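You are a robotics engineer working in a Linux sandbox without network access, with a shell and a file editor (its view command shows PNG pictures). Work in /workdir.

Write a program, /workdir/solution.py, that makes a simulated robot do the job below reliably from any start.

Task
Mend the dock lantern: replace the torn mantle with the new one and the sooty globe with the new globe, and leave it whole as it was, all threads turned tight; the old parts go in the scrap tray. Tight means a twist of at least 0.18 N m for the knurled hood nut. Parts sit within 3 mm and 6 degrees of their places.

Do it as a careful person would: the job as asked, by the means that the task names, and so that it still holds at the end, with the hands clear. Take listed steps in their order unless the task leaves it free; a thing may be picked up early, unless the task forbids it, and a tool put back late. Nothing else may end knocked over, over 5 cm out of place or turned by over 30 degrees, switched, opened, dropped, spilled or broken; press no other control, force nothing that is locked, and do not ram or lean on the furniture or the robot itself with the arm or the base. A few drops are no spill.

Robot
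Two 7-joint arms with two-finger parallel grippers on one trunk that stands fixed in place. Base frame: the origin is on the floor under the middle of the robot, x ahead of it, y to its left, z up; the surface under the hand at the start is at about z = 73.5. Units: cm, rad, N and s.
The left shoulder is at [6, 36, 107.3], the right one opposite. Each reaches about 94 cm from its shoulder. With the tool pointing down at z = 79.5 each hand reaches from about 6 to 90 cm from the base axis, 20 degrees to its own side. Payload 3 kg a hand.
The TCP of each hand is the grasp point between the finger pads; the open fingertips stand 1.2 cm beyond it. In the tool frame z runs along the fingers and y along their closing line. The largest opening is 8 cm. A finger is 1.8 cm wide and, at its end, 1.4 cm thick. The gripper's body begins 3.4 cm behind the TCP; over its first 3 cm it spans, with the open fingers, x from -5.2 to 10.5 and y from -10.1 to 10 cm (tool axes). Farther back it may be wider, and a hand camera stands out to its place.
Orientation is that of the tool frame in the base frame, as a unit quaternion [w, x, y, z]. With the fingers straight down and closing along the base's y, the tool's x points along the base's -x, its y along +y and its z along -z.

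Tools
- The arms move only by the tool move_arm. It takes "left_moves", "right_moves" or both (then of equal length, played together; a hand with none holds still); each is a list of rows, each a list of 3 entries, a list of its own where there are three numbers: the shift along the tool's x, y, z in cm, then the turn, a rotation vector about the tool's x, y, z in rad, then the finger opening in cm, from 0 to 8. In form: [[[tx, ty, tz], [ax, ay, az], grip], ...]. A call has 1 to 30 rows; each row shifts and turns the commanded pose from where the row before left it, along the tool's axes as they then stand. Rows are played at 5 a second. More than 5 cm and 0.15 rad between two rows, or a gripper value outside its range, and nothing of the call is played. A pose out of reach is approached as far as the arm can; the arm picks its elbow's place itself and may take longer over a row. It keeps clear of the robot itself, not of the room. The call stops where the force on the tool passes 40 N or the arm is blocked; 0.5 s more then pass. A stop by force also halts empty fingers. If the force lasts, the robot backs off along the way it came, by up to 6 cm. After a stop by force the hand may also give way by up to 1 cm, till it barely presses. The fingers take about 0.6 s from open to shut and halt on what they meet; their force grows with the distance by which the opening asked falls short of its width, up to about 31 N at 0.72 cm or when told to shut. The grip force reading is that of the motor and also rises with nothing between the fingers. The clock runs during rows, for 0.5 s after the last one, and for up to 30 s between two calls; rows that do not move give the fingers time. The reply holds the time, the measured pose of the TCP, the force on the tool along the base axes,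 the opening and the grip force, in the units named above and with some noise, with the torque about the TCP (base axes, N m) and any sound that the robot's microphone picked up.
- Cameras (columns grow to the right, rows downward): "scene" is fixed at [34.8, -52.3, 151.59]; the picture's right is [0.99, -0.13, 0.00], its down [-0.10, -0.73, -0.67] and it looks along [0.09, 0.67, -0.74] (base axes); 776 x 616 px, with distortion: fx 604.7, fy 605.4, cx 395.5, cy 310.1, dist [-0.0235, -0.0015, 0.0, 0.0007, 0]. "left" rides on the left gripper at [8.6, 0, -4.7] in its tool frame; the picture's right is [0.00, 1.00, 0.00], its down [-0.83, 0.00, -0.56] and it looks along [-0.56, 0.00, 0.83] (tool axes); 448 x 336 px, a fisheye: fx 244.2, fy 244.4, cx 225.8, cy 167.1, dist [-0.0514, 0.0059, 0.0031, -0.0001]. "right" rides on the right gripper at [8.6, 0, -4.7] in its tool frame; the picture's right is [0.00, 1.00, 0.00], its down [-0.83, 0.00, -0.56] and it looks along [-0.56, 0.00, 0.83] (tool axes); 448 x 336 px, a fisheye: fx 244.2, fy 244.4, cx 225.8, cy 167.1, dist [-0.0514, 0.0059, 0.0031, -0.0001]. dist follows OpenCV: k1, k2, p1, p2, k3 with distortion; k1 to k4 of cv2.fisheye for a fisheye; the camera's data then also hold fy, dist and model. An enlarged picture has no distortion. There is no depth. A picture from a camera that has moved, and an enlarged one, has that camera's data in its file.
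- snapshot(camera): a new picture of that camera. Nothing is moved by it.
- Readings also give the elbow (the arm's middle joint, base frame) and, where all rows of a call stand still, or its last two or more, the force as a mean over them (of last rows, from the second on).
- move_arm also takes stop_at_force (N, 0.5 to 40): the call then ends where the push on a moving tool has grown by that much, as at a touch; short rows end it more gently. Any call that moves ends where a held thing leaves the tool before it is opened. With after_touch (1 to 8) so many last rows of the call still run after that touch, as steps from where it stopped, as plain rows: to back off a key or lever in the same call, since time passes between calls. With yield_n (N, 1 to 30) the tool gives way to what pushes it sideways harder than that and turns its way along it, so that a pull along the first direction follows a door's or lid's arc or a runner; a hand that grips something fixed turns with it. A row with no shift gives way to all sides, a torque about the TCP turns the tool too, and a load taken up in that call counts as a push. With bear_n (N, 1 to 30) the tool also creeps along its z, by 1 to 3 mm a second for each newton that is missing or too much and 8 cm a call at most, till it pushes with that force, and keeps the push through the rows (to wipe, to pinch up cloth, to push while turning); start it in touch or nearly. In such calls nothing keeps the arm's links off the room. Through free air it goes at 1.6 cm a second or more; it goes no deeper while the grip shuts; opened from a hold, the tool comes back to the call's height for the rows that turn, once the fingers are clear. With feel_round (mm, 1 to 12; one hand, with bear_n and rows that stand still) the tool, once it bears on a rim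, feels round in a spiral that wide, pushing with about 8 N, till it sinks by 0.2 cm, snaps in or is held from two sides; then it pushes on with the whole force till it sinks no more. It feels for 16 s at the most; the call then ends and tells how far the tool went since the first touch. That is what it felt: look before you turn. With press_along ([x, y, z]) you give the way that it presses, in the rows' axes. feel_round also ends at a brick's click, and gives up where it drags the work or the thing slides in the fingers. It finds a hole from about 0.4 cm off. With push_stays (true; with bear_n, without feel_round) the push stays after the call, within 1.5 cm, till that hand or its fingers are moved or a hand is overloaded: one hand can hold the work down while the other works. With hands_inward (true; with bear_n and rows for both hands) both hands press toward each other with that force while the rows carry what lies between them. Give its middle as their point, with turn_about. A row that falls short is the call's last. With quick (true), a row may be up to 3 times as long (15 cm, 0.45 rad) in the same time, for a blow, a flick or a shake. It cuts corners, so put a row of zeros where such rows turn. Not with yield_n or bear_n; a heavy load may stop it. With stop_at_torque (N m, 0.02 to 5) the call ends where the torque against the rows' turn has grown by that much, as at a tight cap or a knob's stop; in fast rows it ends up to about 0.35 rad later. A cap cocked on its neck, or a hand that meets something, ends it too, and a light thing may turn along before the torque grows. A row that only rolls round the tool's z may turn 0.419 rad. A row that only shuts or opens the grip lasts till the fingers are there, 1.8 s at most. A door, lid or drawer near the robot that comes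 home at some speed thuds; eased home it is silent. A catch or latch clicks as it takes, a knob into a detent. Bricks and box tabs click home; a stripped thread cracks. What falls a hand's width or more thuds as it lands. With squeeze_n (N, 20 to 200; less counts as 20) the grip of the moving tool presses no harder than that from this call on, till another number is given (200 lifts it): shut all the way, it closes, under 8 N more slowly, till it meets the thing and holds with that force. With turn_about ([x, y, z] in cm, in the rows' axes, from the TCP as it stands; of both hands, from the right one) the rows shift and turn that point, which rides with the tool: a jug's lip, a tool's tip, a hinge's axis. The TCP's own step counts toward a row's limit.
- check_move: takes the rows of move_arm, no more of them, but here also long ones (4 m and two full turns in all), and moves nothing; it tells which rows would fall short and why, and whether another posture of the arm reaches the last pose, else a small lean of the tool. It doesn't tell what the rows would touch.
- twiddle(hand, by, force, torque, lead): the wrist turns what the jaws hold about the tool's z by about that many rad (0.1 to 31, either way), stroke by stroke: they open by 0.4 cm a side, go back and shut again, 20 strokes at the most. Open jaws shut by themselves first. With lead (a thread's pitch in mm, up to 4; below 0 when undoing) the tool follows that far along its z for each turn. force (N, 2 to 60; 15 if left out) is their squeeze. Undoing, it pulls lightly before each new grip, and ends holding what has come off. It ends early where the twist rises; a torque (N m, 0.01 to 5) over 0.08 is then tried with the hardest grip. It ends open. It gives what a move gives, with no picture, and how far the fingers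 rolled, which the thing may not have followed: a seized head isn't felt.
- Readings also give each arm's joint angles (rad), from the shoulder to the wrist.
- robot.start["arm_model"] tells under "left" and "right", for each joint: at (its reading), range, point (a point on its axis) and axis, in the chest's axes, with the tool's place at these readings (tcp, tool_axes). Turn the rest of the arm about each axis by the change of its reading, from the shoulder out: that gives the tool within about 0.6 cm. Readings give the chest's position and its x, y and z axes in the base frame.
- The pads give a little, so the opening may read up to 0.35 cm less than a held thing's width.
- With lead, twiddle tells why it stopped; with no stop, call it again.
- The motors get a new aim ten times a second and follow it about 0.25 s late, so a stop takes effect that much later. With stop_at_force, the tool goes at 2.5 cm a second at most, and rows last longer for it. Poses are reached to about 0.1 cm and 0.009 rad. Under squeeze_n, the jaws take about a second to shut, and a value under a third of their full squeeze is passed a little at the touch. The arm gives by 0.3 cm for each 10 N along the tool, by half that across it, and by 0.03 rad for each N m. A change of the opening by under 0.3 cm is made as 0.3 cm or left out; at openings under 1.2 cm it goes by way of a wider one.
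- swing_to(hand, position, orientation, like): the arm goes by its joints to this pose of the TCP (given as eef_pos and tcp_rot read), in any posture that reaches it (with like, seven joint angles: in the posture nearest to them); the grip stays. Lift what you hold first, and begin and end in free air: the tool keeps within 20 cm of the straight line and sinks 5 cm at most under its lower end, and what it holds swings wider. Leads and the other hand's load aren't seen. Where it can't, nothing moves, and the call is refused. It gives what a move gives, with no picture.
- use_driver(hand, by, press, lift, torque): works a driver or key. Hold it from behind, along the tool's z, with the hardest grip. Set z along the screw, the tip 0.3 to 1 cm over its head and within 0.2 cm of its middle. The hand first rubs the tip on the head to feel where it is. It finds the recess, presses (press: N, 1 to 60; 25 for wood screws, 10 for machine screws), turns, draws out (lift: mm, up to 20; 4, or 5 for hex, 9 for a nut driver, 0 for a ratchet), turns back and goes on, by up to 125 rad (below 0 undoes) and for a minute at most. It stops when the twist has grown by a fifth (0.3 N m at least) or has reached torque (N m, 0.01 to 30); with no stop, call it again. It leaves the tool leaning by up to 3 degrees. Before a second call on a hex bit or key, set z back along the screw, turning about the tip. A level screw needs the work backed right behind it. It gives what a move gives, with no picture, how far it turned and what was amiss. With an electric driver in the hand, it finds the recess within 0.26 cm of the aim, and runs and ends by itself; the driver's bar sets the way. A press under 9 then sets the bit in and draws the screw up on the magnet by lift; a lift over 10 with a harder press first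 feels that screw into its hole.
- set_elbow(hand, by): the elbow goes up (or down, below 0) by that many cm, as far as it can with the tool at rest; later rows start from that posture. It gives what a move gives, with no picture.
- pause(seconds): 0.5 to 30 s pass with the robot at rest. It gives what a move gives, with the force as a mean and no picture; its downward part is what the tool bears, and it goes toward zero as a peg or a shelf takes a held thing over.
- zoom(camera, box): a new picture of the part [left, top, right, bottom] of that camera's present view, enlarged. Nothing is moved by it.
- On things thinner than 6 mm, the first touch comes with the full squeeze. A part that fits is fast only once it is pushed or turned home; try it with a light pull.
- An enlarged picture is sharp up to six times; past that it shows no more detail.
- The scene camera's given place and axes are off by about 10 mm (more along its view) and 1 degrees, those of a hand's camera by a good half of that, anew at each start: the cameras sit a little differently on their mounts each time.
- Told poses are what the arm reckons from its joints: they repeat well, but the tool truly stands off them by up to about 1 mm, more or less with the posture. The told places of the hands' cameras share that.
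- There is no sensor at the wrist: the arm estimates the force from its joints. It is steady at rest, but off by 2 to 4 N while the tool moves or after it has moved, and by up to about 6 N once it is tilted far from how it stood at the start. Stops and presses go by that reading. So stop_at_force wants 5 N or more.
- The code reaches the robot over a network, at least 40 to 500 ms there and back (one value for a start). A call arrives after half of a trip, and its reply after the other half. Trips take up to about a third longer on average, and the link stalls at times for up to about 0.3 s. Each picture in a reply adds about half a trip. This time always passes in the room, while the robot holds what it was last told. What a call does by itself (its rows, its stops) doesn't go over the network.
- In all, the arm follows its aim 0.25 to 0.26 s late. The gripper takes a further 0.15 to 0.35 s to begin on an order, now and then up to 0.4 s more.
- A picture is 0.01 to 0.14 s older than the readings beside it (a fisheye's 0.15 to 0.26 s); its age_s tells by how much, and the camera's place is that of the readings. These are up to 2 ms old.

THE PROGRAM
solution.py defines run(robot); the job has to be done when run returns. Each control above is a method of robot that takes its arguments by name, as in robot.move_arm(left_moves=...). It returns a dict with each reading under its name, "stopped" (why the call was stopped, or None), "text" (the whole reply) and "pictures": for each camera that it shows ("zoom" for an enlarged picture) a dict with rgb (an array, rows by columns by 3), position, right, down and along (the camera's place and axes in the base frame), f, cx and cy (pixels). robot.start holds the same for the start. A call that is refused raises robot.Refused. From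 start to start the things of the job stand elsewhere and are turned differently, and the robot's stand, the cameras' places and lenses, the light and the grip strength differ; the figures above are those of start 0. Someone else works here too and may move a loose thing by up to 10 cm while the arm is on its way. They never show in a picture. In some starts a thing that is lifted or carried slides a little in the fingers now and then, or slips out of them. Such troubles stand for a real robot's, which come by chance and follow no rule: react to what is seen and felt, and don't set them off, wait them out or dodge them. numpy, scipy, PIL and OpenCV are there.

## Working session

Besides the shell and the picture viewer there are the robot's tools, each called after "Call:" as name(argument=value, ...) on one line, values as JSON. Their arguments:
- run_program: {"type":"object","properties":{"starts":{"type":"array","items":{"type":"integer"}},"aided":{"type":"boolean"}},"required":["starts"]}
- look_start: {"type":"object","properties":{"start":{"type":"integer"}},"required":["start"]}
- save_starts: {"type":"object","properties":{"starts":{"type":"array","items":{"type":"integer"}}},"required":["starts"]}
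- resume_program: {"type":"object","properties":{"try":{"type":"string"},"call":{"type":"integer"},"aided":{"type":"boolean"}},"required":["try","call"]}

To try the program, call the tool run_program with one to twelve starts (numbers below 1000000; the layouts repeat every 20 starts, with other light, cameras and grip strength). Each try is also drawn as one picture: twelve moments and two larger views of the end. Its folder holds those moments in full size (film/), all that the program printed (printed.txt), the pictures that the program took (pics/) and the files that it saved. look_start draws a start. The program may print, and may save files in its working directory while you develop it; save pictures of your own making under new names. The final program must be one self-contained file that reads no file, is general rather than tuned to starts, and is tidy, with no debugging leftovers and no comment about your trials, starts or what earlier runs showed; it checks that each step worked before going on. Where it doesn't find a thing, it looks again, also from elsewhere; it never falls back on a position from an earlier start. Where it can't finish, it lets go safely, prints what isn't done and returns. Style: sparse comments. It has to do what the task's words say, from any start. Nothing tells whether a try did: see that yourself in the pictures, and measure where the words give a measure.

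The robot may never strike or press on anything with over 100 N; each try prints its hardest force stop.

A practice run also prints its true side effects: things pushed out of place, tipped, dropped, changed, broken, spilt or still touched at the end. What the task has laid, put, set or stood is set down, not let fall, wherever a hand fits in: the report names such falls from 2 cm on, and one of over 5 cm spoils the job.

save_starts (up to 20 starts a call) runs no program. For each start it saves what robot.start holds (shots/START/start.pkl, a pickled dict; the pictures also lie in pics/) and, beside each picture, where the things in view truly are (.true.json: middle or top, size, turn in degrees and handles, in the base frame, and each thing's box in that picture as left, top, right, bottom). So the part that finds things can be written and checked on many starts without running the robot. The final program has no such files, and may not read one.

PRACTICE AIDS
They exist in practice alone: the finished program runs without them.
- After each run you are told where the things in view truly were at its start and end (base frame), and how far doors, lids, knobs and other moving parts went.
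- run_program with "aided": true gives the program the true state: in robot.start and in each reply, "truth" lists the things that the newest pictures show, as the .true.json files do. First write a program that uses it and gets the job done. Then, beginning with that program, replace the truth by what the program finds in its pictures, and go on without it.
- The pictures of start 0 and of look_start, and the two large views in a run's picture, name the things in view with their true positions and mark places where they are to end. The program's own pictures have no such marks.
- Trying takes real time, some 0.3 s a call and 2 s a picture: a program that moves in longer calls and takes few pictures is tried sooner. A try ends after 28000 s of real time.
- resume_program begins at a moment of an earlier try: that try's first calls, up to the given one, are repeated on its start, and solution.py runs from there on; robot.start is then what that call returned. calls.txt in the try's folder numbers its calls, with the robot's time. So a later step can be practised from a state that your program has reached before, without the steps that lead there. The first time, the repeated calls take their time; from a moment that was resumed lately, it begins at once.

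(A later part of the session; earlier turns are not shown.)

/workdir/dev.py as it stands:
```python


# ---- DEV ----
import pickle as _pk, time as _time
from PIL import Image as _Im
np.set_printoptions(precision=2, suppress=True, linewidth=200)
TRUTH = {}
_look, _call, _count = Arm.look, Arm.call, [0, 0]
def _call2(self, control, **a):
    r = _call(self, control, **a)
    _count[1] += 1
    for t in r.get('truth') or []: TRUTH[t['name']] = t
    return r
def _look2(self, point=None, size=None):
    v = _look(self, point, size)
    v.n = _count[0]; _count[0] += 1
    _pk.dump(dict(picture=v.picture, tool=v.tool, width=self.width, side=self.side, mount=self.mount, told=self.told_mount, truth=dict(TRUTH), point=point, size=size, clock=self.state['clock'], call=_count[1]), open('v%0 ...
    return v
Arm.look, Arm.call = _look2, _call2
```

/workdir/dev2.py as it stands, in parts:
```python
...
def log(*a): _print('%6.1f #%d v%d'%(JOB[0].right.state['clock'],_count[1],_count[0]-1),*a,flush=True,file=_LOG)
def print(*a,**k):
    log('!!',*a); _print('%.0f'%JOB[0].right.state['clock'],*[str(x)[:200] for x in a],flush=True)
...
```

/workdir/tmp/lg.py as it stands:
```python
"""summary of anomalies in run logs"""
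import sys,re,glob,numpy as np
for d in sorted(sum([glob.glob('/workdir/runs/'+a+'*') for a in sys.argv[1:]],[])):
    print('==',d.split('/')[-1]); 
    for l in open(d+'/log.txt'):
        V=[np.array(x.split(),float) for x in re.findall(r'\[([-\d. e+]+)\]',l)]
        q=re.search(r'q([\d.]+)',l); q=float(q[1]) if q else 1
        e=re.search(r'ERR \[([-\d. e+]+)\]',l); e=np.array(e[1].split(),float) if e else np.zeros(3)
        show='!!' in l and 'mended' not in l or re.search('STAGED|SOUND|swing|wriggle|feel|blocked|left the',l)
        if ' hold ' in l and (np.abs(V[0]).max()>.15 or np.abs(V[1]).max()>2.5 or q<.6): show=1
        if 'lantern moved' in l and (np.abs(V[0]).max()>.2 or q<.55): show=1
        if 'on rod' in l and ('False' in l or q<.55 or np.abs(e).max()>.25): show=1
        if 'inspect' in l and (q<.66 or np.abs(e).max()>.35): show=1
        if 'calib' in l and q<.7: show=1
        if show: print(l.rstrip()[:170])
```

Call:
run_program(starts=[200,201,202,203,204,205,206,207,208,209])

```text
start 200: the program ran to its end; ended at 891 s after 471 calls; force stops 0; side effects: dock nut on the floor; picture: runs/040_start200/film.png
truly, at the start (base frame, cm): dock lantern middle [40.2, 14.7, 84.7], turned -100.0 degrees; new mantle middle [55.0, 41.9, 77.2], turned 49.0 degrees; new globe middle [45.4, 39.6, 78.4], turned 39.0 degrees; lantern hood middle [40.2, 14.6, 92.5], turned -100.0 degrees; knurled hood nut middle [40.2, 14.6, 95.7], turned -100.0 degrees; sooty globe middle [40.2, 14.6, 87.2], turned -100.0 degrees; dock scrap top [48.5, -11.6, 73.9], turned -65.0 degrees; scrap tray middle [48.5, -11.6, 75.0], turned -65.0 degrees; lantern spares board middle [51.3, 38.0, 74.9], turned -78.0 degrees
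truly, at the end (base frame, cm): dock lantern middle [40.3, 14.8, 84.7], turned -100.0 degrees; new mantle middle [40.2, 14.8, 86.0], turned 8.0 degrees; new globe middle [40.2, 14.7, 87.2], turned 29.0 degrees; lantern hood middle [40.2, 14.7, 92.5], turned -161.0 degrees; knurled hood nut middle [45.6, 8.3, 1.3], turned 113.0 degrees; torn mantle middle [46.2, -7.6, 76.7], turned 51.0 degrees; sooty globe middle [50.1, -15.4, 77.9], turned -140.0 degrees; dock scrap top [48.5, -11.6, 73.9], turned -65.0 degrees; lantern spares board middle [51.3, 38.0, 74.9], turned -78.0 degrees
627 Trying again, as the hood nut did not come up in the fingers.
656 Trying again, as the hood nut is not where it was.
696 Trying again, as the hood nut did not come up in the fingers.
746 Trying again, as the right arm was stopped: stopped in row 4 (right hand): the held thing left the tool; the commanded pose is now the measured one.
819 Trying again, as the hood nut was not found.
874 Trying again, as the hood nut was not found.
884 Stopped, as there is no room to take the hood nut. Not done: screwing the nut on; making sure that the nut is tight.

start 201: the program ran to its end; ended at 897 s after 534 calls; force stops 0; side effects: none; picture: runs/040_start201/film.png
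truly, at the start (base frame, cm): dock lantern middle [49.7, -0.1, 84.7], turned -79.0 degrees; new mantle middle [73.3, 16.1, 75.0], turned 58.0 degrees; new globe middle [54.7, 33.8, 78.2], turned -8.0 degrees; lantern hood middle [49.8, -0.1, 92.5], turned -79.0 degrees; knurled hood nut middle [49.8, -0.1, 95.7], turned -79.0 degrees; sooty globe middle [49.8, -0.1, 87.2], turned -79.0 degrees; dock scrap top [64.4, -26.8, 73.9], turned -100.0 degrees; lantern spares board middle [61.6, 27.0, 74.9], turned -95.0 degrees; scrap tray middle [64.4, -26.8, 75.0], turned -100.0 degrees
truly, at the end (base frame, cm): dock lantern middle [49.8, 0.1, 84.7], turned -80.0 degrees; new mantle middle [49.8, 0.0, 86.0], turned 16.0 degrees; new globe middle [49.8, 0.0, 87.2], turned -8.0 degrees; lantern hood middle [49.8, 0.1, 92.5], turned -93.0 degrees; knurled hood nut middle [49.8, 0.0, 95.7], turned 177.0 degrees; torn mantle middle [65.0, -23.0, 76.7], turned -91.0 degrees; sooty globe middle [63.6, -31.1, 77.9], turned -121.0 degrees; dock scrap top [64.4, -26.8, 73.9], turned -100.0 degrees
896 The lantern is mended.

start 202: the program ran to its end; ended at 800 s after 459 calls; force stops 0; side effects: none; picture: runs/040_start202/film.png
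truly, at the start (base frame, cm): dock lantern middle [41.0, 4.5, 84.7], turned -86.0 degrees; new mantle middle [41.7, 27.5, 77.2], turned 12.0 degrees; new globe middle [45.4, 35.1, 78.4], turned 62.0 degrees; lantern hood middle [41.0, 4.4, 92.5], turned -86.0 degrees; knurled hood nut middle [41.0, 4.4, 95.7], turned -86.0 degrees; sooty globe middle [41.0, 4.4, 87.2], turned -86.0 degrees; dock scrap top [46.3, -18.8, 73.9], turned -99.0 degrees; lantern leaflet middle [75.7, 18.9, 86.8], turned -88.0 degrees; lantern spares board middle [46.8, 32.6, 74.9], turned -116.0 degrees
truly, at the end (base frame, cm): dock lantern middle [41.0, 4.6, 84.7], turned -85.0 degrees; new mantle middle [41.0, 4.6, 86.0], turned -18.0 degrees; new globe middle [41.0, 4.6, 87.2], turned 32.0 degrees; lantern hood middle [41.0, 4.6, 92.5], turned -82.0 degrees; knurled hood nut middle [41.0, 4.6, 95.7], turned -99.0 degrees; torn mantle middle [47.1, -14.8, 76.7], turned -31.0 degrees; sooty globe middle [45.2, -23.1, 77.9], turned -106.0 degrees; dock scrap top [46.3, -18.8, 73.9], turned -99.0 degrees; lantern spares board middle [46.8, 32.6, 74.9], turned -116.0 degrees
800 The lantern is mended.

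start 203: the program ran to its end; ended at 1063 s after 621 calls; force stops 0; side effects: none; picture: runs/040_start203/film.png
truly, at the start (base frame, cm): dock lantern middle [54.0, 11.5, 84.7], turned -90.0 degrees; new mantle middle [44.1, 27.3, 75.0], turned 100.0 degrees; new globe middle [52.7, 41.0, 78.4], turned -139.0 degrees; lantern hood middle [54.0, 11.5, 92.5], turned -90.0 degrees; knurled hood nut middle [54.0, 11.5, 95.7], turned -90.0 degrees; sooty globe middle [54.0, 11.5, 87.2], turned -90.0 degrees; dock scrap top [52.9, -14.8, 73.9], turned -79.0 degrees; lantern spares board middle [56.2, 36.4, 74.9], turned -78.0 degrees; scrap tray middle [52.9, -14.8, 75.0], turned -79.0 degrees
truly, at the end (base frame, cm): dock lantern middle [54.0, 11.8, 84.7], turned -92.0 degrees; new mantle middle [54.1, 11.7, 86.0], turned 134.0 degrees; new globe middle [54.0, 11.7, 87.2], turned -161.0 degrees; lantern hood middle [54.0, 11.7, 92.5], turned 135.0 degrees; knurled hood nut middle [54.0, 11.7, 95.7], turned -145.0 degrees; torn mantle middle [51.9, -10.7, 76.7], turned -98.0 degrees; sooty globe middle [53.7, -18.9, 77.9], turned -29.0 degrees; dock scrap top [52.9, -14.8, 73.9], turned -79.0 degrees
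379 Trying again, as the torn mantle did not come up in the fingers.
413 Trying again, as the torn mantle did not come up in the fingers.
650 Trying again, as the right arm was stopped: stopped in row 5 (right hand): the held thing left the tool; the commanded pose is now the measured one.
1063 The lantern is mended.

start 204: the program ran to its end; ended at 795 s after 466 calls; force stops 0; side effects: none; picture: runs/040_start204/film.png
truly, at the start (base frame, cm): dock lantern middle [49.6, 4.2, 84.7], turned -83.0 degrees; new mantle middle [62.7, 26.4, 77.2], turned 35.0 degrees; new globe middle [52.6, 34.3, 78.4], turned 53.0 degrees; lantern hood middle [49.6, 4.2, 92.5], turned -83.0 degrees; knurled hood nut middle [49.6, 4.2, 95.7], turned -83.0 degrees; sooty globe middle [49.6, 4.2, 87.2], turned -83.0 degrees; dock scrap top [60.3, -22.0, 73.9], turned -63.0 degrees; lantern spares board middle [58.0, 34.7, 74.9], turned -98.0 degrees; scrap tray middle [60.3, -22.0, 75.0], turned -63.0 degrees
truly, at the end (base frame, cm): dock lantern middle [49.7, 4.3, 84.7], turned -83.0 degrees; new mantle middle [49.7, 4.3, 86.0], turned 15.0 degrees; new globe middle [49.6, 4.2, 87.2], turned 4.0 degrees; lantern hood middle [49.7, 4.3, 92.5], turned -52.0 degrees; knurled hood nut middle [49.7, 4.3, 95.7], turned 156.0 degrees; torn mantle middle [57.9, -18.0, 76.7], turned 87.0 degrees; sooty globe middle [62.1, -25.7, 77.9], turned -134.0 degrees; dock scrap top [60.3, -22.0, 73.9], turned -63.0 degrees
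795 The lantern is mended.

start 205: the program ran to its end; ended at 796 s after 463 calls; force stops 0; side effects: none; picture: runs/040_start205/film.png
truly, at the start (base frame, cm): dock lantern middle [39.1, 12.2, 84.7], turned -100.0 degrees; new mantle middle [52.8, 26.0, 77.2], turned -103.0 degrees; new globe middle [51.4, 43.6, 78.0], turned -179.0 degrees; lantern hood middle [39.1, 12.2, 92.5], turned -100.0 degrees; knurled hood nut middle [39.1, 12.2, 95.7], turned -100.0 degrees; sooty globe middle [39.1, 12.2, 87.2], turned -100.0 degrees; dock scrap top [49.4, -19.7, 73.9], turned -81.0 degrees; scrap tray middle [49.4, -19.7, 75.0], turned -81.0 degrees; lantern spares board middle [54.1, 31.8, 74.9], turned -103.0 degrees; lantern leaflet middle [79.9, 4.9, 86.8], turned -90.0 degrees
truly, at the end (base frame, cm): dock lantern middle [39.2, 12.3, 84.7], turned -100.0 degrees; new mantle middle [39.2, 12.3, 86.0], turned -133.0 degrees; new globe middle [39.1, 12.3, 87.2], turned 160.0 degrees; lantern hood middle [39.1, 12.3, 92.5], turned -176.0 degrees; knurled hood nut middle [39.2, 12.3, 95.7], turned 84.0 degrees; torn mantle middle [48.2, -15.4, 76.7], turned 10.0 degrees; sooty globe middle [49.8, -23.9, 77.9], turned -109.0 degrees; dock scrap top [49.4, -19.7, 73.9], turned -81.0 degrees
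796 The lantern is mended.

start 206: the program ran to its end; ended at 861 s after 454 calls; force stops 0; side effects: none; picture: runs/040_start206/film.png
truly, at the start (base frame, cm): dock lantern middle [30.6, 3.0, 84.7], turned -87.0 degrees; new mantle middle [43.0, 24.1, 77.2], turned 174.0 degrees; new globe middle [47.0, 33.4, 78.1], turned -66.0 degrees; lantern hood middle [30.6, 2.9, 92.5], turned -87.0 degrees; knurled hood nut middle [30.6, 2.9, 95.7], turned -87.0 degrees; sooty globe middle [30.6, 2.9, 87.2], turned -87.0 degrees; dock scrap top [39.5, -29.9, 73.9], turned -73.0 degrees; lantern leaflet middle [73.6, 5.1, 86.8], turned -93.0 degrees; lantern spares board middle [39.2, 26.2, 74.9], turned -107.0 degrees; scrap tray middle [39.5, -29.9, 75.0], turned -73.0 degrees
truly, at the end (base frame, cm): dock lantern middle [30.6, 3.1, 84.7], turned -87.0 degrees; new mantle middle [30.7, 3.0, 86.0], turned 166.0 degrees; new globe middle [30.6, 3.0, 87.2], turned -56.0 degrees; lantern hood middle [30.6, 3.0, 92.5], turned -109.0 degrees; knurled hood nut middle [30.6, 3.0, 95.7], turned -77.0 degrees; torn mantle middle [38.0, -26.1, 76.7], turned -43.0 degrees; sooty globe middle [40.5, -34.1, 77.9], turned -116.0 degrees; dock scrap top [39.5, -29.9, 73.9], turned -73.0 degrees; scrap tray middle [39.5, -29.9, 75.0], turned -73.0 degrees
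861 The lantern is mended.

start 207: the program ran to its end; ended at 886 s after 502 calls; force stops 0; side effects: none; picture: runs/040_start207/film.png
truly, at the start (base frame, cm): dock lantern middle [31.2, -4.3, 84.7], turned -100.0 degrees; new mantle middle [47.9, 14.6, 77.2], turned 110.0 degrees; new globe middle [40.0, 32.7, 78.2], turned 141.0 degrees; lantern hood middle [31.2, -4.4, 92.5], turned -100.0 degrees; knurled hood nut middle [31.2, -4.4, 95.7], turned -100.0 degrees; sooty globe middle [31.2, -4.4, 87.2], turned -100.0 degrees; dock scrap top [36.9, -30.2, 73.9], turned -55.0 degrees; scrap tray middle [36.9, -30.2, 75.0], turned -55.0 degrees; lantern leaflet middle [74.1, -4.6, 86.8], turned -79.0 degrees
truly, at the end (base frame, cm): dock lantern middle [30.9, -4.5, 84.7], turned -163.0 degrees; new mantle middle [30.9, -4.5, 86.0], turned 109.0 degrees; new globe middle [30.8, -4.5, 87.2], turned 134.0 degrees; lantern hood middle [30.8, -4.5, 92.5], turned -152.0 degrees; knurled hood nut middle [30.9, -4.5, 95.7], turned -9.0 degrees; torn mantle middle [34.1, -26.9, 76.7], turned -127.0 degrees; sooty globe middle [39.1, -33.9, 77.9], turned 165.0 degrees; dock scrap top [36.9, -30.2, 73.9], turned -55.0 degrees; scrap tray middle [36.9, -30.2, 75.0], turned -55.0 degrees
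214 Trying again, as the right arm was stopped: stopped in row 1 (right hand): the held thing left the tool; the commanded pose is now the measured one.
528 Trying again, as the new globe is not where it was.
886 The lantern is mended.

start 208: the program ran to its end; ended at 929 s after 480 calls; force stops 0; side effects: none; picture: runs/040_start208/film.png
truly, at the start (base frame, cm): dock lantern middle [56.8, 5.1, 84.7], turned -97.0 degrees; new mantle middle [57.7, 27.1, 77.2], turned -72.0 degrees; new globe middle [66.3, 43.4, 78.4], turned 7.0 degrees; lantern hood middle [56.8, 5.0, 92.5], turned -97.0 degrees; knurled hood nut middle [56.8, 5.0, 95.7], turned -97.0 degrees; sooty globe middle [56.8, 5.0, 87.2], turned -97.0 degrees; dock scrap top [64.9, -22.1, 73.9], turned -120.0 degrees; lantern spares board middle [63.2, 33.9, 74.9], turned -108.0 degrees; scrap tray middle [64.9, -22.1, 75.0], turned -120.0 degrees
truly, at the end (base frame, cm): dock lantern middle [56.8, 5.4, 84.7], turned -100.0 degrees; new mantle middle [56.7, 5.4, 86.0], turned -75.0 degrees; new globe middle [56.9, 5.4, 87.2], turned -6.0 degrees; lantern hood middle [56.8, 5.4, 92.5], turned -109.0 degrees; knurled hood nut middle [56.8, 5.4, 95.7], turned 72.0 degrees; torn mantle middle [67.2, -18.2, 76.7], turned -174.0 degrees; sooty globe middle [62.8, -25.5, 77.9], turned 162.0 degrees; dock scrap top [64.9, -22.1, 73.9], turned -120.0 degrees
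928 The lantern is mended.

start 209: the program ran to its end; ended at 905 s after 523 calls; force stops 0; side effects: none; picture: runs/040_start209/film.png
truly, at the start (base frame, cm): dock lantern middle [42.7, 1.1, 84.7], turned -92.0 degrees; new mantle middle [49.6, 17.0, 77.2], turned 72.0 degrees; new globe middle [46.9, 36.3, 78.4], turned -100.0 degrees; lantern hood middle [42.7, 1.1, 92.5], turned -92.0 degrees; knurled hood nut middle [42.7, 1.1, 95.7], turned -92.0 degrees; sooty globe middle [42.7, 1.1, 87.2], turned -92.0 degrees; dock scrap top [39.3, -29.2, 73.9], turned -107.0 degrees; lantern spares board middle [48.0, 26.6, 74.9], turned -76.0 degrees; lantern leaflet middle [79.3, 5.9, 86.8], turned -92.0 degrees; scrap tray middle [39.3, -29.2, 75.0], turned -107.0 degrees
truly, at the end (base frame, cm): dock lantern middle [42.6, 1.3, 84.7], turned -93.0 degrees; new mantle middle [42.6, 1.2, 86.0], turned 61.0 degrees; new globe middle [42.6, 1.3, 87.2], turned -123.0 degrees; lantern hood middle [42.6, 1.3, 92.5], turned -98.0 degrees; knurled hood nut middle [42.6, 1.3, 95.7], turned -76.0 degrees; torn mantle middle [40.2, -25.4, 76.7], turned -10.0 degrees; sooty globe middle [37.9, -33.2, 77.9], turned -102.0 degrees; dock scrap top [39.3, -29.2, 73.9], turned -107.0 degrees; scrap tray middle [39.3, -29.2, 75.0], turned -107.0 degrees
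582 Trying again, as the right arm was stopped: stopped in row 5 (right hand): the held thing left the tool; the commanded pose is now the measured one.
905 The lantern is mended.
```

```bash
cd /workdir && python tmp/lg.py 040 | cut -c1-190
```

```text
== 040_start200
 555.1 #310 v58     move_arm wriggle [40.26 14.77 92.13]  None
 627.2 #359 v67     touch [60.89  3.75 76.98] [-0.8, -0.1, 0.2] ): the held thing left the tool; the comma
 627.2 #359 v67 !! Trying again, as the hood nut did not come up in the fingers.
 656.0 #370 v70   inspect hood nut None q0.34
 656.0 #370 v70 !! Trying again, as the hood nut is not where it was.
 695.7 #386 v74     touch [66.61  9.89 79.78] [0.4, -0.6, 0.8] d): the held thing left the tool; the comm
 695.7 #386 v74 !! Trying again, as the hood nut did not come up in the fingers.
 745.6 #412 v79     move_arm  [65.72  3.55 78.98]  stopped in row 4 (right hand): the held thing left the tool; the commanded pose is now the measured one
 745.6 #412 v79 !! Trying again, as the right arm was stopped: stopped in row 4 (right hand): the held thing left the tool; the commanded pose is now the measured one.
 748.1 #414 v79    SOUND heard: thud
 778.4 #423 v82   inspect hood nut None q0.19
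 793.5 #428 v84   inspect hood nut None q0.55
 798.8 #432 v85   inspect hood nut None q0.41
 815.0 #439 v88   inspect hood nut None q0.61
 819.2 #441 v89 !! Trying again, as the hood nut was not found.
 833.2 #449 v92   inspect hood nut None q0.23
 848.4 #454 v94   inspect hood nut None q0.42
 868.1 #461 v97   inspect hood nut None q0.47
 873.5 #463 v98 !! Trying again, as the hood nut was not found.
 884.5 #469 v100 !! Stopped, as there is no room to take the hood nut. Not done: screwing the nut on; making sure that the nut is tight.
== 040_start201
 350.7 #203 v33   hold sooty globe w 0.46 d [-0.08 -0.13 -0.21] [-0.33  0.77  0.  ] q0.82  0.9
 686.0 #412 v76   hold hood nut w 2.65 d [-0.05  0.01 -0.22] [ 0.02  0.18 -0.  ] q0.79  0.3
 701.4 #424 v77     move_arm wriggle [49.74 -0.13 97.23]  None
== 040_start202
== 040_start203
 378.6 #216 v36     touch [54.13 11.54 91.53] [-1.9, -7.1, 1.3] ): the held thing left the tool; the comma
 378.6 #216 v36 !! Trying again, as the torn mantle did not come up in the fingers.
 413.0 #233 v38     touch [54.08 11.45 93.13] [-0.1, -2.6, 2.4] ): the held thing left the tool; the comma
 413.0 #233 v38 !! Trying again, as the torn mantle did not come up in the fingers.
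 488.1 #269 v45     swing_to  [ 56.45  23.5  117.49]  None
 511.9 #284 v48   hold new mantle w 1.98 d [-0.04  0.02 -0.25] [-0.03  0.8   0.  ] q0.64  98.7
 522.9 #289 v49   hold new mantle w 1.98 d [-0.19  0.   -0.2 ] [ 0.06  1.75 -0.  ] q0.67  2.0
 577.1 #324 v55     move_arm wriggle [54.16 11.62 88.99]  None
 649.9 #370 v65    SOUND heard: thud
 649.9 #370 v65     move_arm  [59.76  4.7  93.08]  stopped in row 5 (right hand): the held thing left the tool; the commanded pose is now the measured one
 649.9 #370 v65 !! Trying again, as the right arm was stopped: stopped in row 5 (right hand): the held thing left the tool; the commanded pose is now the measured one.
 686.0 #389 v70   hold burner head w 2.16 d [0. 0. 0.] [0. 0. 0.] q0.22  60.3
 690.1 #391 v71   hold burner head w 2.16 d [0. 0. 0.] [0. 0. 0.] q0.23  57.9
1056.7 #619 v95   lantern moved [-0.05  0.17  0.  ] [0.52 0.52 0.4 ] q0.52
== 040_start204
== 040_start205
== 040_start206
 396.9 #200 v39   hold torn mantle w 1.99 d [-0.05  0.01 -0.43] [ 0.26  0.31 -0.  ] q0.79  0.3
== 040_start207
 212.3 #113 v19   hold hood nut w 1.85 d [ 0.  0. -0.] [0. 0. 0.] q0.35  0.0
 214.0 #114 v19     move_arm  [31.23 -4.42 99.28]  stopped in row 1 (right hand): the held thing left the tool; the commanded pose is now the measured one
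 214.0 #114 v19 !! Trying again, as the right arm was stopped: stopped in row 1 (right hand): the held thing left the tool; the commanded pose is now the measured one.
 222.7 #119 v20  on rod hood nut False [31.23 -4.46 96.45] tilt 0.5 [0.82 0.82 0.82] q0.82
 295.3 #146 v22   hold hood nut w 2.64 d [-0.39  0.02  0.02] [ 0.01  0.61 -0.  ] q0.72  0.6
 313.6 #157 v25   lantern moved [-0.35 -0.22  0.  ] [0.74 0.74 0.63] q0.74
 528.3 #289 v51   inspect new globe None q0.43
 528.3 #289 v51 !! Trying again, as the new globe is not where it was.
 880.0 #500 v77   lantern moved [-0.13  0.09  0.  ] [0.53 0.53 0.3 ] q0.53
== 040_start208
 921.7 #478 v73   lantern moved [-0.06  0.31 -0.  ] [0.61 0.61 0.37] q0.61
== 040_start209
 479.4 #271 v50   hold new globe w 0.49 d [-0.03 -0.17 -0.01] [-0.35 -0.11 -0.  ] q0.85  0.6
 581.9 #336 v62    SOUND heard: thud
 581.9 #336 v62     move_arm  [ 61.84 -32.44  96.44]  stopped in row 5 (right hand): the held thing left the tool; the commanded pose is now the measured one
 581.9 #336 v62 !! Trying again, as the right arm was stopped: stopped in row 5 (right hand): the held thing left the tool; the commanded pose is now the measured one.
 898.2 #521 v76   lantern moved [-0.1   0.24  0.  ] [0.56 0.56 0.34] q0.56
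```

```bash
cd /workdir && sed -n '/MOVE hood nut screw_on/,$p' runs/040_start200/log.txt | cut -c1-220; echo; sed -n '/MOVE hood nut park/,/MOVE hood park/p' runs/040_start207/log.txt | cut -c1-220;  sed -n '/MOVE hood nut screw_on/,$p' runs/040_start207/log.txt | cut -c1-220
```

```text
 603.6 #342 v65 MOVE hood nut screw_on
 608.3 #345 v66   inspect hood nut [60.82  3.71 74.57] tilt 0.0 q0.88
 612.2 #348 v67   inspect hood nut [60.8   3.69 74.61] tilt 0.0 q0.79
 625.6 #358 v67  closed hood nut 2.7 33.6 hd 160 lean 0 [ 0.54  0.86  0.09  1.64 -0.12  0.64  1.05]
 627.2 #359 v67     touch [60.89  3.75 76.98] [-0.8, -0.1, 0.2] ): the held thing left the tool; the comma
 627.2 #359 v67 !! Trying again, as the hood nut did not come up in the fingers.
 629.9 #361 v67  let go hood nut [60.93  3.75 76.51] tilt 0.0 hd 160 lean 0 [ 0.54  0.83  0.1   1.65 -0.11  0.67  1.05]
 644.1 #364 v67  find hood nut [60.93  3.75 76.51]
 653.4 #368 v69   inspect hood nut [60.88  3.74 74.54] tilt 0.0 q0.90
 656.0 #370 v70   inspect hood nut None q0.34
 656.0 #370 v70 !! Trying again, as the hood nut is not where it was.
 669.0 #372 v70  find hood nut [60.88  3.74 74.54]
 677.1 #376 v72   inspect hood nut [66.64  9.84 74.57] tilt 0.0 q0.89
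 682.1 #378 v73   inspect hood nut [66.62  9.91 74.58] tilt 0.0 q0.83
 685.9 #381 v74   inspect hood nut [66.64  9.9  74.61] tilt 0.0 q0.73
 693.1 #385 v74  closed hood nut 2.67 33.9 hd -160 lean 0 [ 0.52  1.14  0.21  1.11 -0.24  0.91  0.41]
 695.7 #386 v74     touch [66.61  9.89 79.78] [0.4, -0.6, 0.8] d): the held thing left the tool; the comm
 695.7 #386 v74 !! Trying again, as the hood nut did not come up in the fingers.
 698.2 #388 v74  let go hood nut [66.62  9.89 79.29] tilt 0.0 hd -160 lean 0 [ 0.48  1.05  0.25  1.16 -0.27  0.96  0.42]
 710.5 #390 v74  find hood nut [66.62  9.89 79.29]
 717.9 #394 v76   inspect hood nut [64.77 15.66 74.85] tilt 90.0 q0.73
 721.8 #396 v77   inspect hood nut [64.8  15.64 74.82] tilt 88.8 q0.72
 726.5 #399 v78   inspect hood nut [64.76 15.66 74.92] tilt 89.5 q0.72
 739.3 #409 v78  closed hood nut 2.15 33.7 hd -163 lean 1 [ 0.64  1.28  0.17  0.85 -0.2   1.03  0.51]
 742.4 #411 v79   hold hood nut w 2.15 d [ 0.03 -0.02 -0.02] [ 0.08  1.04 -0.  ] q0.79  90.5
 745.6 #412 v79     move_arm  [65.72  3.55 78.98]  stopped in row 4 (right hand): the held thing left the tool; the commanded pose is now the measured one
 745.6 #412 v79 !! Trying again, as the right arm was stopped: stopped in row 4 (right hand): the held thing left the tool; the commanded pose is now the measured one.
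 748.1 #414 v79    SOUND heard: thud
 748.1 #414 v79  let go hood nut [65.66  3.57 79.  ] tilt 90.9 hd 176 lean 1 [ 0.47  0.9   0.15  1.45 -0.17  0.81  0.75]
 760.8 #416 v79  find hood nut [65.66  3.57 79.  ]
 778.4 #423 v82   inspect hood nut None q0.19
 793.5 #428 v84   inspect hood nut None q0.55
 798.8 #432 v85   inspect hood nut None q0.41
 815.0 #439 v88   inspect hood nut None q0.61
 819.2 #441 v89 !! Trying again, as the hood nut was not found.
 822.7 #443 v89  find hood nut [65.66  3.57 79.  ]
 833.2 #449 v92   inspect hood nut None q0.23
 848.4 #454 v94   inspect hood nut None q0.42
 868.1 #461 v97   inspect hood nut None q0.47
 873.5 #463 v98 !! Trying again, as the hood nut was not found.
 877.0 #465 v98  find hood nut [65.66  3.57 79.  ]
 884.5 #469 v100   inspect hood nut [46.72 -8.86 75.59] tilt 0.0 q0.77
 884.5 #469 v100 !! Stopped, as there is no room to take the hood nut. Not done: screwing the nut on; making sure that the nut is tight.

  68.8 #36 v17 MOVE hood nut park
  73.1 #38 v18   lantern moved [-0.02 -0.04 -0.  ] [0.82 0.82] q0.82
  85.8 #45 v18    twist -0.06 0.77 False [31.21 -4.36 96.21] [-3.0, -1.1, 16.2] [-0.13, 0.09, 0.0] 38.0 
  95.5 #51 v18    twist -0.42 4.18 False [31.18 -4.37 96.31] [-1.2, -2.9, 12.3] [0.0, 0.2, -0.05] 36.7 
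 107.8 #58 v18    twist -0.42 4.18 False [31.14 -4.4  96.38] [-2.4, -4.4, 12.2] [0.13, 0.13, 0.15] 37.0 
 120.4 #65 v18    twist -0.42 4.18 False [31.16 -4.38 96.47] [-1.2, -3.1, 10.0] [0.0, 0.15, 0.09] 37.1 
 130.7 #70 v18    twist -0.42 4.18 False [31.19 -4.39 96.54] [0.2, -1.9, 10.6] [0.25, 0.14, 0.07] 36.6 
 147.0 #81 v18    twist -0.42 4.18 False [31.18 -4.43 96.63] [-0.3, -0.2, 12.6] [-0.11, 0.3, 0.08] 36.8 
 158.2 #87 v18    twist -0.42 4.18 False [31.18 -4.41 96.72] [-1.8, -5.0, 11.5] [0.19, 0.29, 0.11] 37.1 
 169.7 #93 v18    twist -0.42 4.18 False [31.15 -4.4  96.8 ] [-1.9, -3.3, 12.0] [-0.03, 0.27, -0.04] 36.4 
 181.2 #99 v18    twist -0.42 4.18 False [31.19 -4.41 96.89] [-2.2, -5.9, 10.9] [0.38, 0.1, 0.08] 37.1 
 191.8 #104 v18    twist -0.42 4.19 False [31.22 -4.38 96.95] [-1.1, -0.4, 11.9] [0.05, 0.2, 0.16] 37.5 
 209.4 #110 v18     twiddle  [31.23 -4.39 97.51] -3.491 it has come off its thread and is still held
 212.3 #113 v19   hold hood nut w 1.85 d [ 0.  0. -0.] [0. 0. 0.] q0.35  0.0
 214.0 #114 v19     move_arm  [31.23 -4.42 99.28]  stopped in row 1 (right hand): the held thing left the tool; the commanded pose is now the measured one
 214.0 #114 v19 !! Trying again, as the right arm was stopped: stopped in row 1 (right hand): the held thing left the tool; the commanded pose is now the measured one.
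 216.6 #116 v19  let go hood nut [31.23 -4.41 98.81] tilt 0.0 hd 69 lean 0 [ 0.98 -0.32 -0.09  2.63 -0.04  0.83 -3.41]
 222.7 #119 v20  on rod hood nut False [31.23 -4.46 96.45] tilt 0.5 [0.82 0.82 0.82] q0.82
 229.5 #121 v21   lantern moved [ 0.05  0.02 -0.  ] [0.57 0.57 0.09] q0.57
 241.9 #129 v21    twist -0.06 0.75 False [31.32 -4.44 96.38] [-2.3, -6.7, 18.3] [0.05, -0.02, -0.38] 37.0 
 254.5 #138 v21    twist -0.42 4.17 False [31.3  -4.27 96.41] [0.1, 1.5, 10.9] [-0.01, 0.14, -0.17] 36.8 
 292.6 #143 v21     twiddle  [30.68 -4.53 97.57] -4.992 it has come off its thread and is still held
 295.3 #146 v22   hold hood nut w 2.64 d [-0.39  0.02  0.02] [ 0.01  0.61 -0.  ] q0.72  0.6
 301.3 #149 v23   hold hood nut w 2.64 d [-0.03 -0.01 -0.13] [-0.01  0.39  0.  ] q0.73  0.4
 305.3 #151 v23     touch [ 52.91 -16.75  75.31] [0.1, -0.6, 0.3] ): the force on the tool changed by as muc
 306.5 #152 v23  let go hood nut [ 53.29 -16.9   74.72] tilt 0.4 hd -20 lean 1 [ 0.45  0.53 -0.05  2.32  0.12  0.31 -2.5 ]
 309.4 #155 v24   inspect hood nut [ 53.14 -16.85  74.61] tilt 0.0 q0.73
 309.4 #155 v24 MOVE hood park
 679.2 #383 v71 MOVE hood nut screw_on
 684.0 #386 v72   inspect hood nut [ 53.13 -16.82  74.55] tilt 0.0 q0.83
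 688.2 #389 v73   inspect hood nut [ 53.2  -16.83  74.62] tilt 0.0 q0.69
 698.1 #396 v73  closed hood nut 2.71 37.1 hd -180 lean 0 [ 0.56  0.55 -0.14  2.31  0.23  0.3   0.22]
 701.1 #398 v74   hold hood nut w 2.71 d [-0.    0.02  0.06] [-0.04 -0.62 -0.  ] q0.75  0.6
 709.7 #401 v75   hold hood nut w 2.67 d [-0.02  0.   -0.  ] [ 0.07  1.35 -0.  ] q0.73  1.4
 709.7 #402 v76   lantern moved [-0.03 -0.04  0.  ] [0.78 0.78 0.71] q0.78
 723.5 #413 v76     touch [30.86 -4.66 96.99] [0.7, -1.1, 0.4] ): the force on the tool changed by as muc
 728.2 #415 v76    twist 0.42 4.18 False [30.96 -4.66 96.85] [3.5, -2.1, 9.6] [0.0, 0.13, 0.14] 37.2 
 739.5 #421 v76    twist 0.42 4.18 False [30.88 -4.64 96.84] [-2.4, -3.6, 12.0] [0.09, 0.17, -0.09] 37.2 
 752.8 #428 v76    twist 0.42 4.18 False [30.91 -4.66 96.77] [-1.1, -0.6, 12.4] [0.13, -0.04, 0.0] 36.7 
 764.0 #434 v76    twist 0.42 4.18 False [30.93 -4.68 96.66] [-1.1, -1.7, 12.8] [0.0, 0.0, 0.09] 36.6 
 776.7 #440 v76    twist 0.42 4.18 False [30.94 -4.64 96.59] [0.2, -0.9, 10.8] [0.05, 0.23, 0.05] 36.3 
 790.0 #448 v76    twist 0.42 4.18 False [30.98 -4.68 96.46] [-0.4, -2.0, 12.3] [0.05, 0.08, 0.1] 36.9 
 802.1 #455 v76    twist 0.42 4.18 False [30.95 -4.65 96.51] [3.1, -2.5, 10.9] [-0.13, 0.06, -0.03] 37.1 
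 815.5 #460 v76    twist 0.42 4.19 False [30.94 -4.64 96.3 ] [-1.3, 0.2, 12.2] [-0.18, 0.13, 0.06] 37.2 
 830.0 #466 v76    twist 0.10 2.99 False [30.96 -4.6  96.28] [-0.3, -1.3, 10.1] [0.16, 0.19, 0.25] 37.2 
 843.3 #474 v76    twist 0.10 1.41 True [30.91 -4.61 96.31] [0.7, -1.4, 0.8] [0.11, 0.11, 0.04] 36.7 
 847.1 #476 v76    twist 0.06 0.53 False [30.93 -4.62 95.84] [-2.6, -6.6, 18.7] [-0.26, 0.29, 0.66] 37.0 
 858.6 #484 v76    twist 0.06 0.34 True [30.98 -4.62 96.16] [-1.4, 1.1, -0.4] [-0.31, -0.14, 0.02] 37.2 
 862.4 #486 v76    twist 0.06 0.54 False [31.27 -4.66 95.86] [4.1, -8.5, 17.9] [-0.37, 0.15, 0.07] 37.2 
 871.5 #494 v76    twist 0.06 0.01 True [30.84 -4.56 96.23] [0.8, 0.6, 0.1] [0.06, 0.02, -0.09] 37.7 
 875.4 #496 v76    twist 0.06 0.53 False [31.13 -4.53 95.84] [1.5, -5.1, 19.1] [-0.31, -0.2, 0.56] 36.7 
 877.0 #497 v76  let go hood nut [31.23 -4.54 95.41] tilt 1.1 hd 5 lean 0 [ 0.86 -0.26  0.04  2.68  0.01  0.72 -2.34]
 880.0 #500 v77   lantern moved [-0.13  0.09  0.  ] [0.53 0.53 0.3 ] q0.53
 880.0 #501 v78  on rod hood nut True [30.75 -4.58 95.73] tilt 0.0 [0.78 0.75 0.1 ] q0.78
 886.3 #502 v78 !! The lantern is mended.
```

View /workdir/runs/040_start200/film.png

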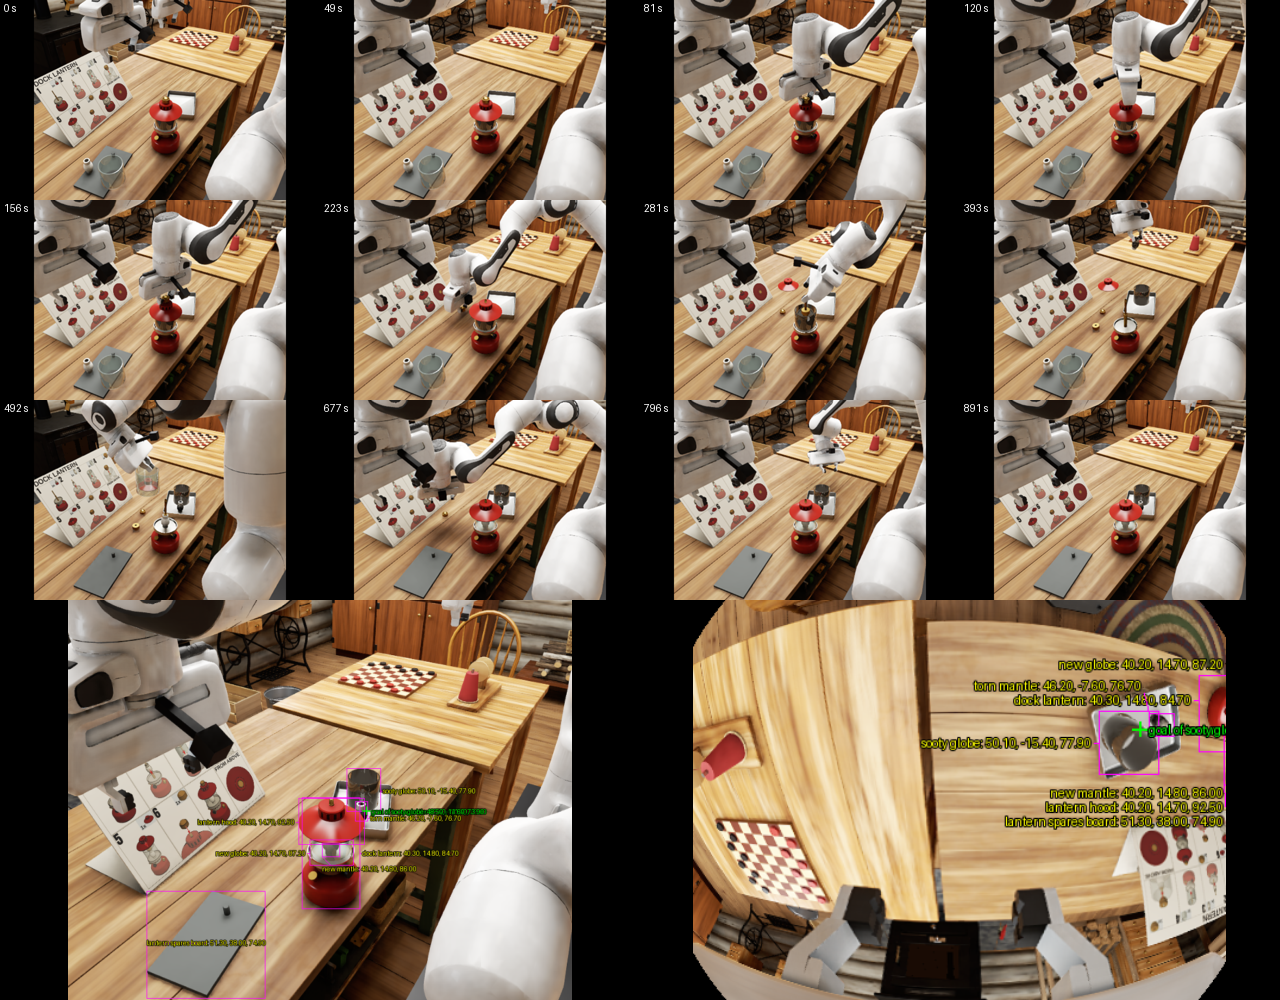

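```bash
cd /workdir && cat > tmp/sl.py <<'EOF'
import glob,re,numpy as np
for d in sorted(glob.glob('/workdir/runs/0[2-9]*')):
    try: L=open(d+'/log.txt').read().split('\n')
    except: continue
    for i,l in enumerate(L):
        if 'left the tool' in l and '!!' not in l or 'STAGED' in l:
            lg=[m for m in L[i:i+6] if 'let go' in m]
            nx=[m for m in L[i+1:i+40] if ('inspect' in m and 'None' not in m) or ('on rod' in m and 'None' not in m)]
            print(d.split('/')[-1], '|', (lg[0][17:75] if lg else l[:80]),'->',nx[0][16:80] if nx else None)
EOF
python tmp/sl.py; cat mkresume.py; cat tmp/x6.py; sed -n 335,352p src/z_job.py
```

```text
024_start0 | et go hood nut [ 40.21  14.76 102.47] tilt 0.0 ERR [0.01 0 -> on rod hood nut False [40.24 14.73 96.41] tilt 1.0 ERR [ 0.04  0
025_start0 | et go burner head [ 68.19 -12.2   74.47] tilt 0.2 ERR [ 0. ->  inspect burner head [ 68.13 -12.3   74.53] tilt 0.0 ERR [ 0.03 
026_start10 | let go hood [39.54 -2.51 99.6 ] tilt 0.0 ERR [ 0.04 -0.01  ->  on rod hood True [39.59 -2.45 92.51] tilt 0.0 ERR [0.09 0.05 0.
026_start10 | let go burner head [39.55 -2.47 98.49] tilt 0.1 ERR [0.05  ->  on rod burner head True [39.57 -2.47 90.29] tilt 0.0 ERR [ 0.07
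026_start10 | let go sooty globe [ 39.48  -2.44 101.56] tilt 0.2 ERR [-0 ->  on rod sooty globe True [39.52 -2.48 87.21] tilt 0.0 ERR [0.02 
026_start10 | let go burner head [49.97 -2.24 87.05] tilt 70.2 ERR [ 1.5 ->   inspect burner head [48.43 -1.09 74.57] tilt 0.0 ERR [ 0.03 -0
026_start10 | let go hood nut [ 48.67 -13.35  83.31] tilt 30.2 ERR [ 0.7 ->   inspect hood nut [ 47.91 -12.4   74.6 ] tilt 0.0 ERR [ 0.01 -0
026_start10 | let go hood nut [ 47.98 -12.37  78.55] tilt 0.1 ERR [-0.42 ->   inspect hood nut [ 48.38 -12.26  74.58] tilt 0.0 ERR [-0.02  0
026_start10 | 1153.3 #619 v104     touch [ 45.59 -16.46  77.45] [1.3, 0.4, 0.8] ): the held th -> None
026_start2 | let go hood [40.98  4.42 99.53] tilt 0.0 ERR [-0.02 -0.08  ->  on rod hood True [41.08  4.44 92.49] tilt 0.0 ERR [ 0.08 -0.06 
026_start2 | let go new mantle [41.7  27.52 82.17] tilt 0.0 ERR [-0.    ->   inspect new mantle [41.68 27.47 77.23] tilt 0.0 ERR [-0.02  0.
026_start2 | let go burner head [ 38.79 -10.43  85.63] tilt 69.6 ERR [  -> None
026_start4 | let go sooty globe [ 62.03 -25.46  80.84] tilt 0.3 ERR [-0 ->   inspect sooty globe [ 62.07 -25.44  77.85] tilt 0.0 ERR [-0.03
026_start4 | let go new mantle [62.71 26.42 82.25] tilt 0.0 ERR [-6.39  ->   inspect new mantle [69.05 26.33 74.91] tilt 100.2 ERR [-0.05  
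026_start4 | let go burner head [54.19 -7.22 85.18] tilt 70.0 ERR [-3.5 ->   inspect burner head [36.03  4.64 77.28] tilt 89.7 ERR [-21.67 
026_start8 | let go new mantle [57.64 27.17 82.25] tilt 0.0 ERR [0.04 0 ->   inspect new mantle [57.65 27.13 77.24] tilt 0.0 ERR [0.05 0.03
026_start8 | let go new globe [66.23 43.38 83.35] tilt 0.1 ERR [ 0.73 - ->   inspect new globe [65.54 44.88 78.12] tilt 12.4 ERR [ 0.04  0.
026_start8 | let go burner head [65.19  1.54 87.35] tilt 70.2 ERR [-0.0 ->   inspect burner head [65.47  9.16 74.05] tilt 0.0 ERR [  0.27  
026_start8 |  let go hood [77.18 -4.04 80.54] tilt 0.0 ERR [0.08 0.06 4 ->    inspect hood [77.26 -4.09 75.63] tilt 0.0 ERR [0.16 0.01 0.03
026_start8 |  let go hood nut [65.72 -2.95 86.74] tilt 29.9 ERR [-1.28  ->    inspect hood nut [67.06  1.83 74.79] tilt 179.6 ERR [0.06 0.0
029_start133 | let go hood nut [ 72.71 -30.15  76.85] tilt 0.0 hd 120 lea ->   inspect hood nut [ 72.71 -30.16  74.56] tilt 0.0 q0.87
029_start133 | let go hood nut [ 72.66 -30.17  85.53] tilt 0.7 hd 180 lea ->   inspect hood nut [ 72.91 -30.24  74.56] tilt 0.0 q0.87
029_start137 | let go hood nut [ 64.95 -13.17  78.24] tilt 0.0 hd 170 lea ->   inspect hood nut [ 65.08 -13.13  74.58] tilt 0.0 q0.85
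029_start138 | let go burner head [ 84.33 -18.5   95.72] tilt 0.5 hd 0 le ->   inspect burner head [ 81.63 -15.21  74.56] tilt 0.0 q0.96
030_start136 | let go sooty globe [46.91 -0.82 95.39] tilt 0.0 ERR [0.11  ->  on rod sooty globe True [46.96 -0.85 87.23] tilt 0.0 ERR [0.16 
032_start139 | let go hood nut [ 68.57 -32.24  98.57] tilt 0.3 hd -19 lea ->   inspect hood nut [ 62.34 -28.38  74.71] tilt 179.6 q0.76
035_start11169 | let go hood [ 63.35 -30.91  81.76] tilt 0.1 hd -40 lean 0  ->   inspect hood [ 64.2  -31.    75.55] tilt 0.0 q0.87
038_start11169 | let go hood nut [42.84  1.41 98.36] tilt 0.0 hd 49 lean 1  ->  on rod hood nut False [42.68  1.08 96.32] tilt 0.8 [0.77 0.77 0
038_start137 | let go hood nut [ 63.44 -13.25  76.6 ] tilt 0.0 hd 180 lea ->   inspect hood nut [ 63.45 -13.16  74.57] tilt 0.0 q0.88
039_start11169 | let go hood nut [ 58.69 -17.41  77.61] tilt 0.0 ERR [-0.01 ->   inspect hood nut [ 58.7  -17.47  74.56] tilt 0.0 ERR [-0.    0
039_start137 | let go hood nut [ 65.2  -11.69  78.8 ] tilt 0.0 ERR [0.8   ->   inspect hood nut [ 64.28 -15.97  74.61] tilt 172.4 ERR [-0.12 
039_start137 | let go hood nut [ 70.4  -19.97  78.63] tilt 91.8 ERR [-12. ->   inspect hood nut [57.56 20.57 75.79] tilt 177.7 ERR [-25.04  3
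040_start200 | let go hood nut [60.93  3.75 76.51] tilt 0.0 hd 160 lean 0 ->   inspect hood nut [60.88  3.74 74.54] tilt 0.0 q0.90
040_start200 | let go hood nut [66.62  9.89 79.29] tilt 0.0 hd -160 lean  ->   inspect hood nut [64.77 15.66 74.85] tilt 90.0 q0.73
040_start200 | let go hood nut [65.66  3.57 79.  ] tilt 90.9 hd 176 lean  ->    inspect hood nut [46.72 -8.86 75.59] tilt 0.0 q0.77
040_start203 | let go torn mantle [53.95 11.61 88.43] tilt 0.4 hd 149 lea ->  on rod torn mantle True [53.97 11.6  85.97] tilt 0.0 [ 0.76  0.
040_start203 | let go torn mantle [53.99 11.65 90.05] tilt 0.1 hd 100 lea ->  on rod torn mantle True [54.05 11.59 85.97] tilt 0.0 [ 0.77  0.
040_start203 | let go burner head [59.81  4.68 91.84] tilt 0.6 hd 102 lea ->   inspect burner head [65.68  6.56 74.77] tilt 60.3 q0.77
040_start207 | let go hood nut [31.23 -4.41 98.81] tilt 0.0 hd 69 lean 0  ->  on rod hood nut False [31.23 -4.46 96.45] tilt 0.5 [0.82 0.82 0
040_start209 | let go hood [ 61.85 -32.41  95.05] tilt 0.4 hd 160 lean 0  ->   inspect hood [ 62.15 -32.6   75.56] tilt 0.0 q0.82
"""usage: mkresume.py RUN STATECALL [expfile]: builds solution.py that resumes with the saved state"""
import sys,pickle,base64,glob,os,numpy as np
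run,call=sys.argv[1],int(sys.argv[2])
d=f'runs/{run}'
if os.path.exists(d+'/start.pkl'): st=pickle.load(open(d+'/start.pkl','rb'))
else: st=pickle.load(open(f"shots/{int(run.split('start')[1])}/start.pkl",'rb'))
st={k:v for k,v in st.items() if k not in('truth','text')}
st['pictures']={k:{a:(None if a=='rgb' else b) for a,b in p.items()} for k,p in st['pictures'].items()}
state=pickle.load(open(d+'/state%03d.pkl'%call,'rb'))
blob=base64.b64encode(pickle.dumps((st,state))).decode()
src=''.join(open(f).read() for f in sorted(glob.glob('src/*.py'))+['dev.py','dev2.py'])
src+='''
import base64 as _b64
_ST,_STATE=_pk.loads(_b64.b64decode(%r))
class _Proxy:
    def __init__(s,r): s._r=r; s.start=_ST
    def __getattr__(s,n): return getattr(s._r,n)
def restore(robot):
    for p in _ST['pictures'].values(): p['rgb']=np.zeros((336,448,3),np.uint8)
    job=Job(_Proxy(robot)); JOB[0]=job
    job.right.state.update(robot.start)
    for t in job.things:
        t.pose,seen=_STATE['poses'][t.name]
        if seen is not None: t.last_seen=seen
    job.stack[:]=[p for n in _STATE['stack'] for p in job.parts if p.name==n]
    for a in (job.left,job.right): a.mount,a.told_mount=_STATE['arms'][a.side]
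    job.depth=THREAD*(_STATE['step']<2)
    _count[1]=%d
    return job
def run(robot):
    job=restore(robot)
    job.work(job.steps()[_STATE['step']:])
'''%(blob,call)
if len(sys.argv)>3: src+=open(sys.argv[3]).read()
open('solution.py','w').write(src)
compile(src,'s','exec'); print('ok')

def _yaw(s,a,tag):
    a.call('zoom',camera='right',box=[100,60,350,300])
    n,l=TRUTH.get('knurled hood nut'),TRUTH.get('dock lantern')
    log('      YAW %-6s'%tag,'lantern',np.array(l['centre'][:2]),l['yaw'],l.get('tilt'),'nut',(n['yaw']-l['yaw'])%360,n['centre'][2])
_t0=Job.twist
def _t1(s,a,step,*p,**k):
    r=_t0(s,a,step,*p,**k); _yaw(s,a,'t'); return r
Job.twist=_t1
_c0=Arm.call
def _c1(a,c,**k):
    r=_c0(a,c,**k)
    if c=='twiddle': _yaw(JOB[0],a,'twiddle%d'%-round(r['fingers rolled']*10))
    return r
Arm.call=_c1
def run(robot):
    s=Job(robot); JOB[0]=s
    s.survey(); s.withdraw(s.left); s.calibrate(s.right)
    st=s.steps()
    for k in range(2):
        log('ROUND'); _yaw(s,s.right,'before')
        s.work([st[1],st[-2]])
    _yaw(s,s.right,'end')
        self.check_hold(arm, part)

    def check_hold(self, arm, part):
        """Makes sure that the part is still held, and measures how it sits in the fingers."""
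        if not self.between_fingers(arm, part):
            raise Trouble(f"the {part.name} slipped out")
        view = arm.look(apply(arm.tool @ part.hold, part.shape.middle), part.span)
        slack = [0.15, 0.15, 0.15, 0.005, 0.015, 0]
        fits = [fit([view], part.shape, view.tool @ part.hold, slack, 0.12)]
        for drop, angle in grid((0, 0.4, 0.8), (0, -0.2, 0.2)):
            swung = raised(view.tool @ pose(R=spin([0, angle, 0])) @ part.hold, -drop)
            T, good = fit([view], part.shape, swung, np.multiply(slack, [1, 1, 1.5, 1, 4 if angle else 1, 0]), 0.25)
            fits.append((T, good - (0.12 if angle else 0.05)))
        T, good = best_of(fits)
        if good > 0.35:
            part.hold = inverse(view.tool) @ T
            arm.load = apply(part.hold, part.shape.surface())
```

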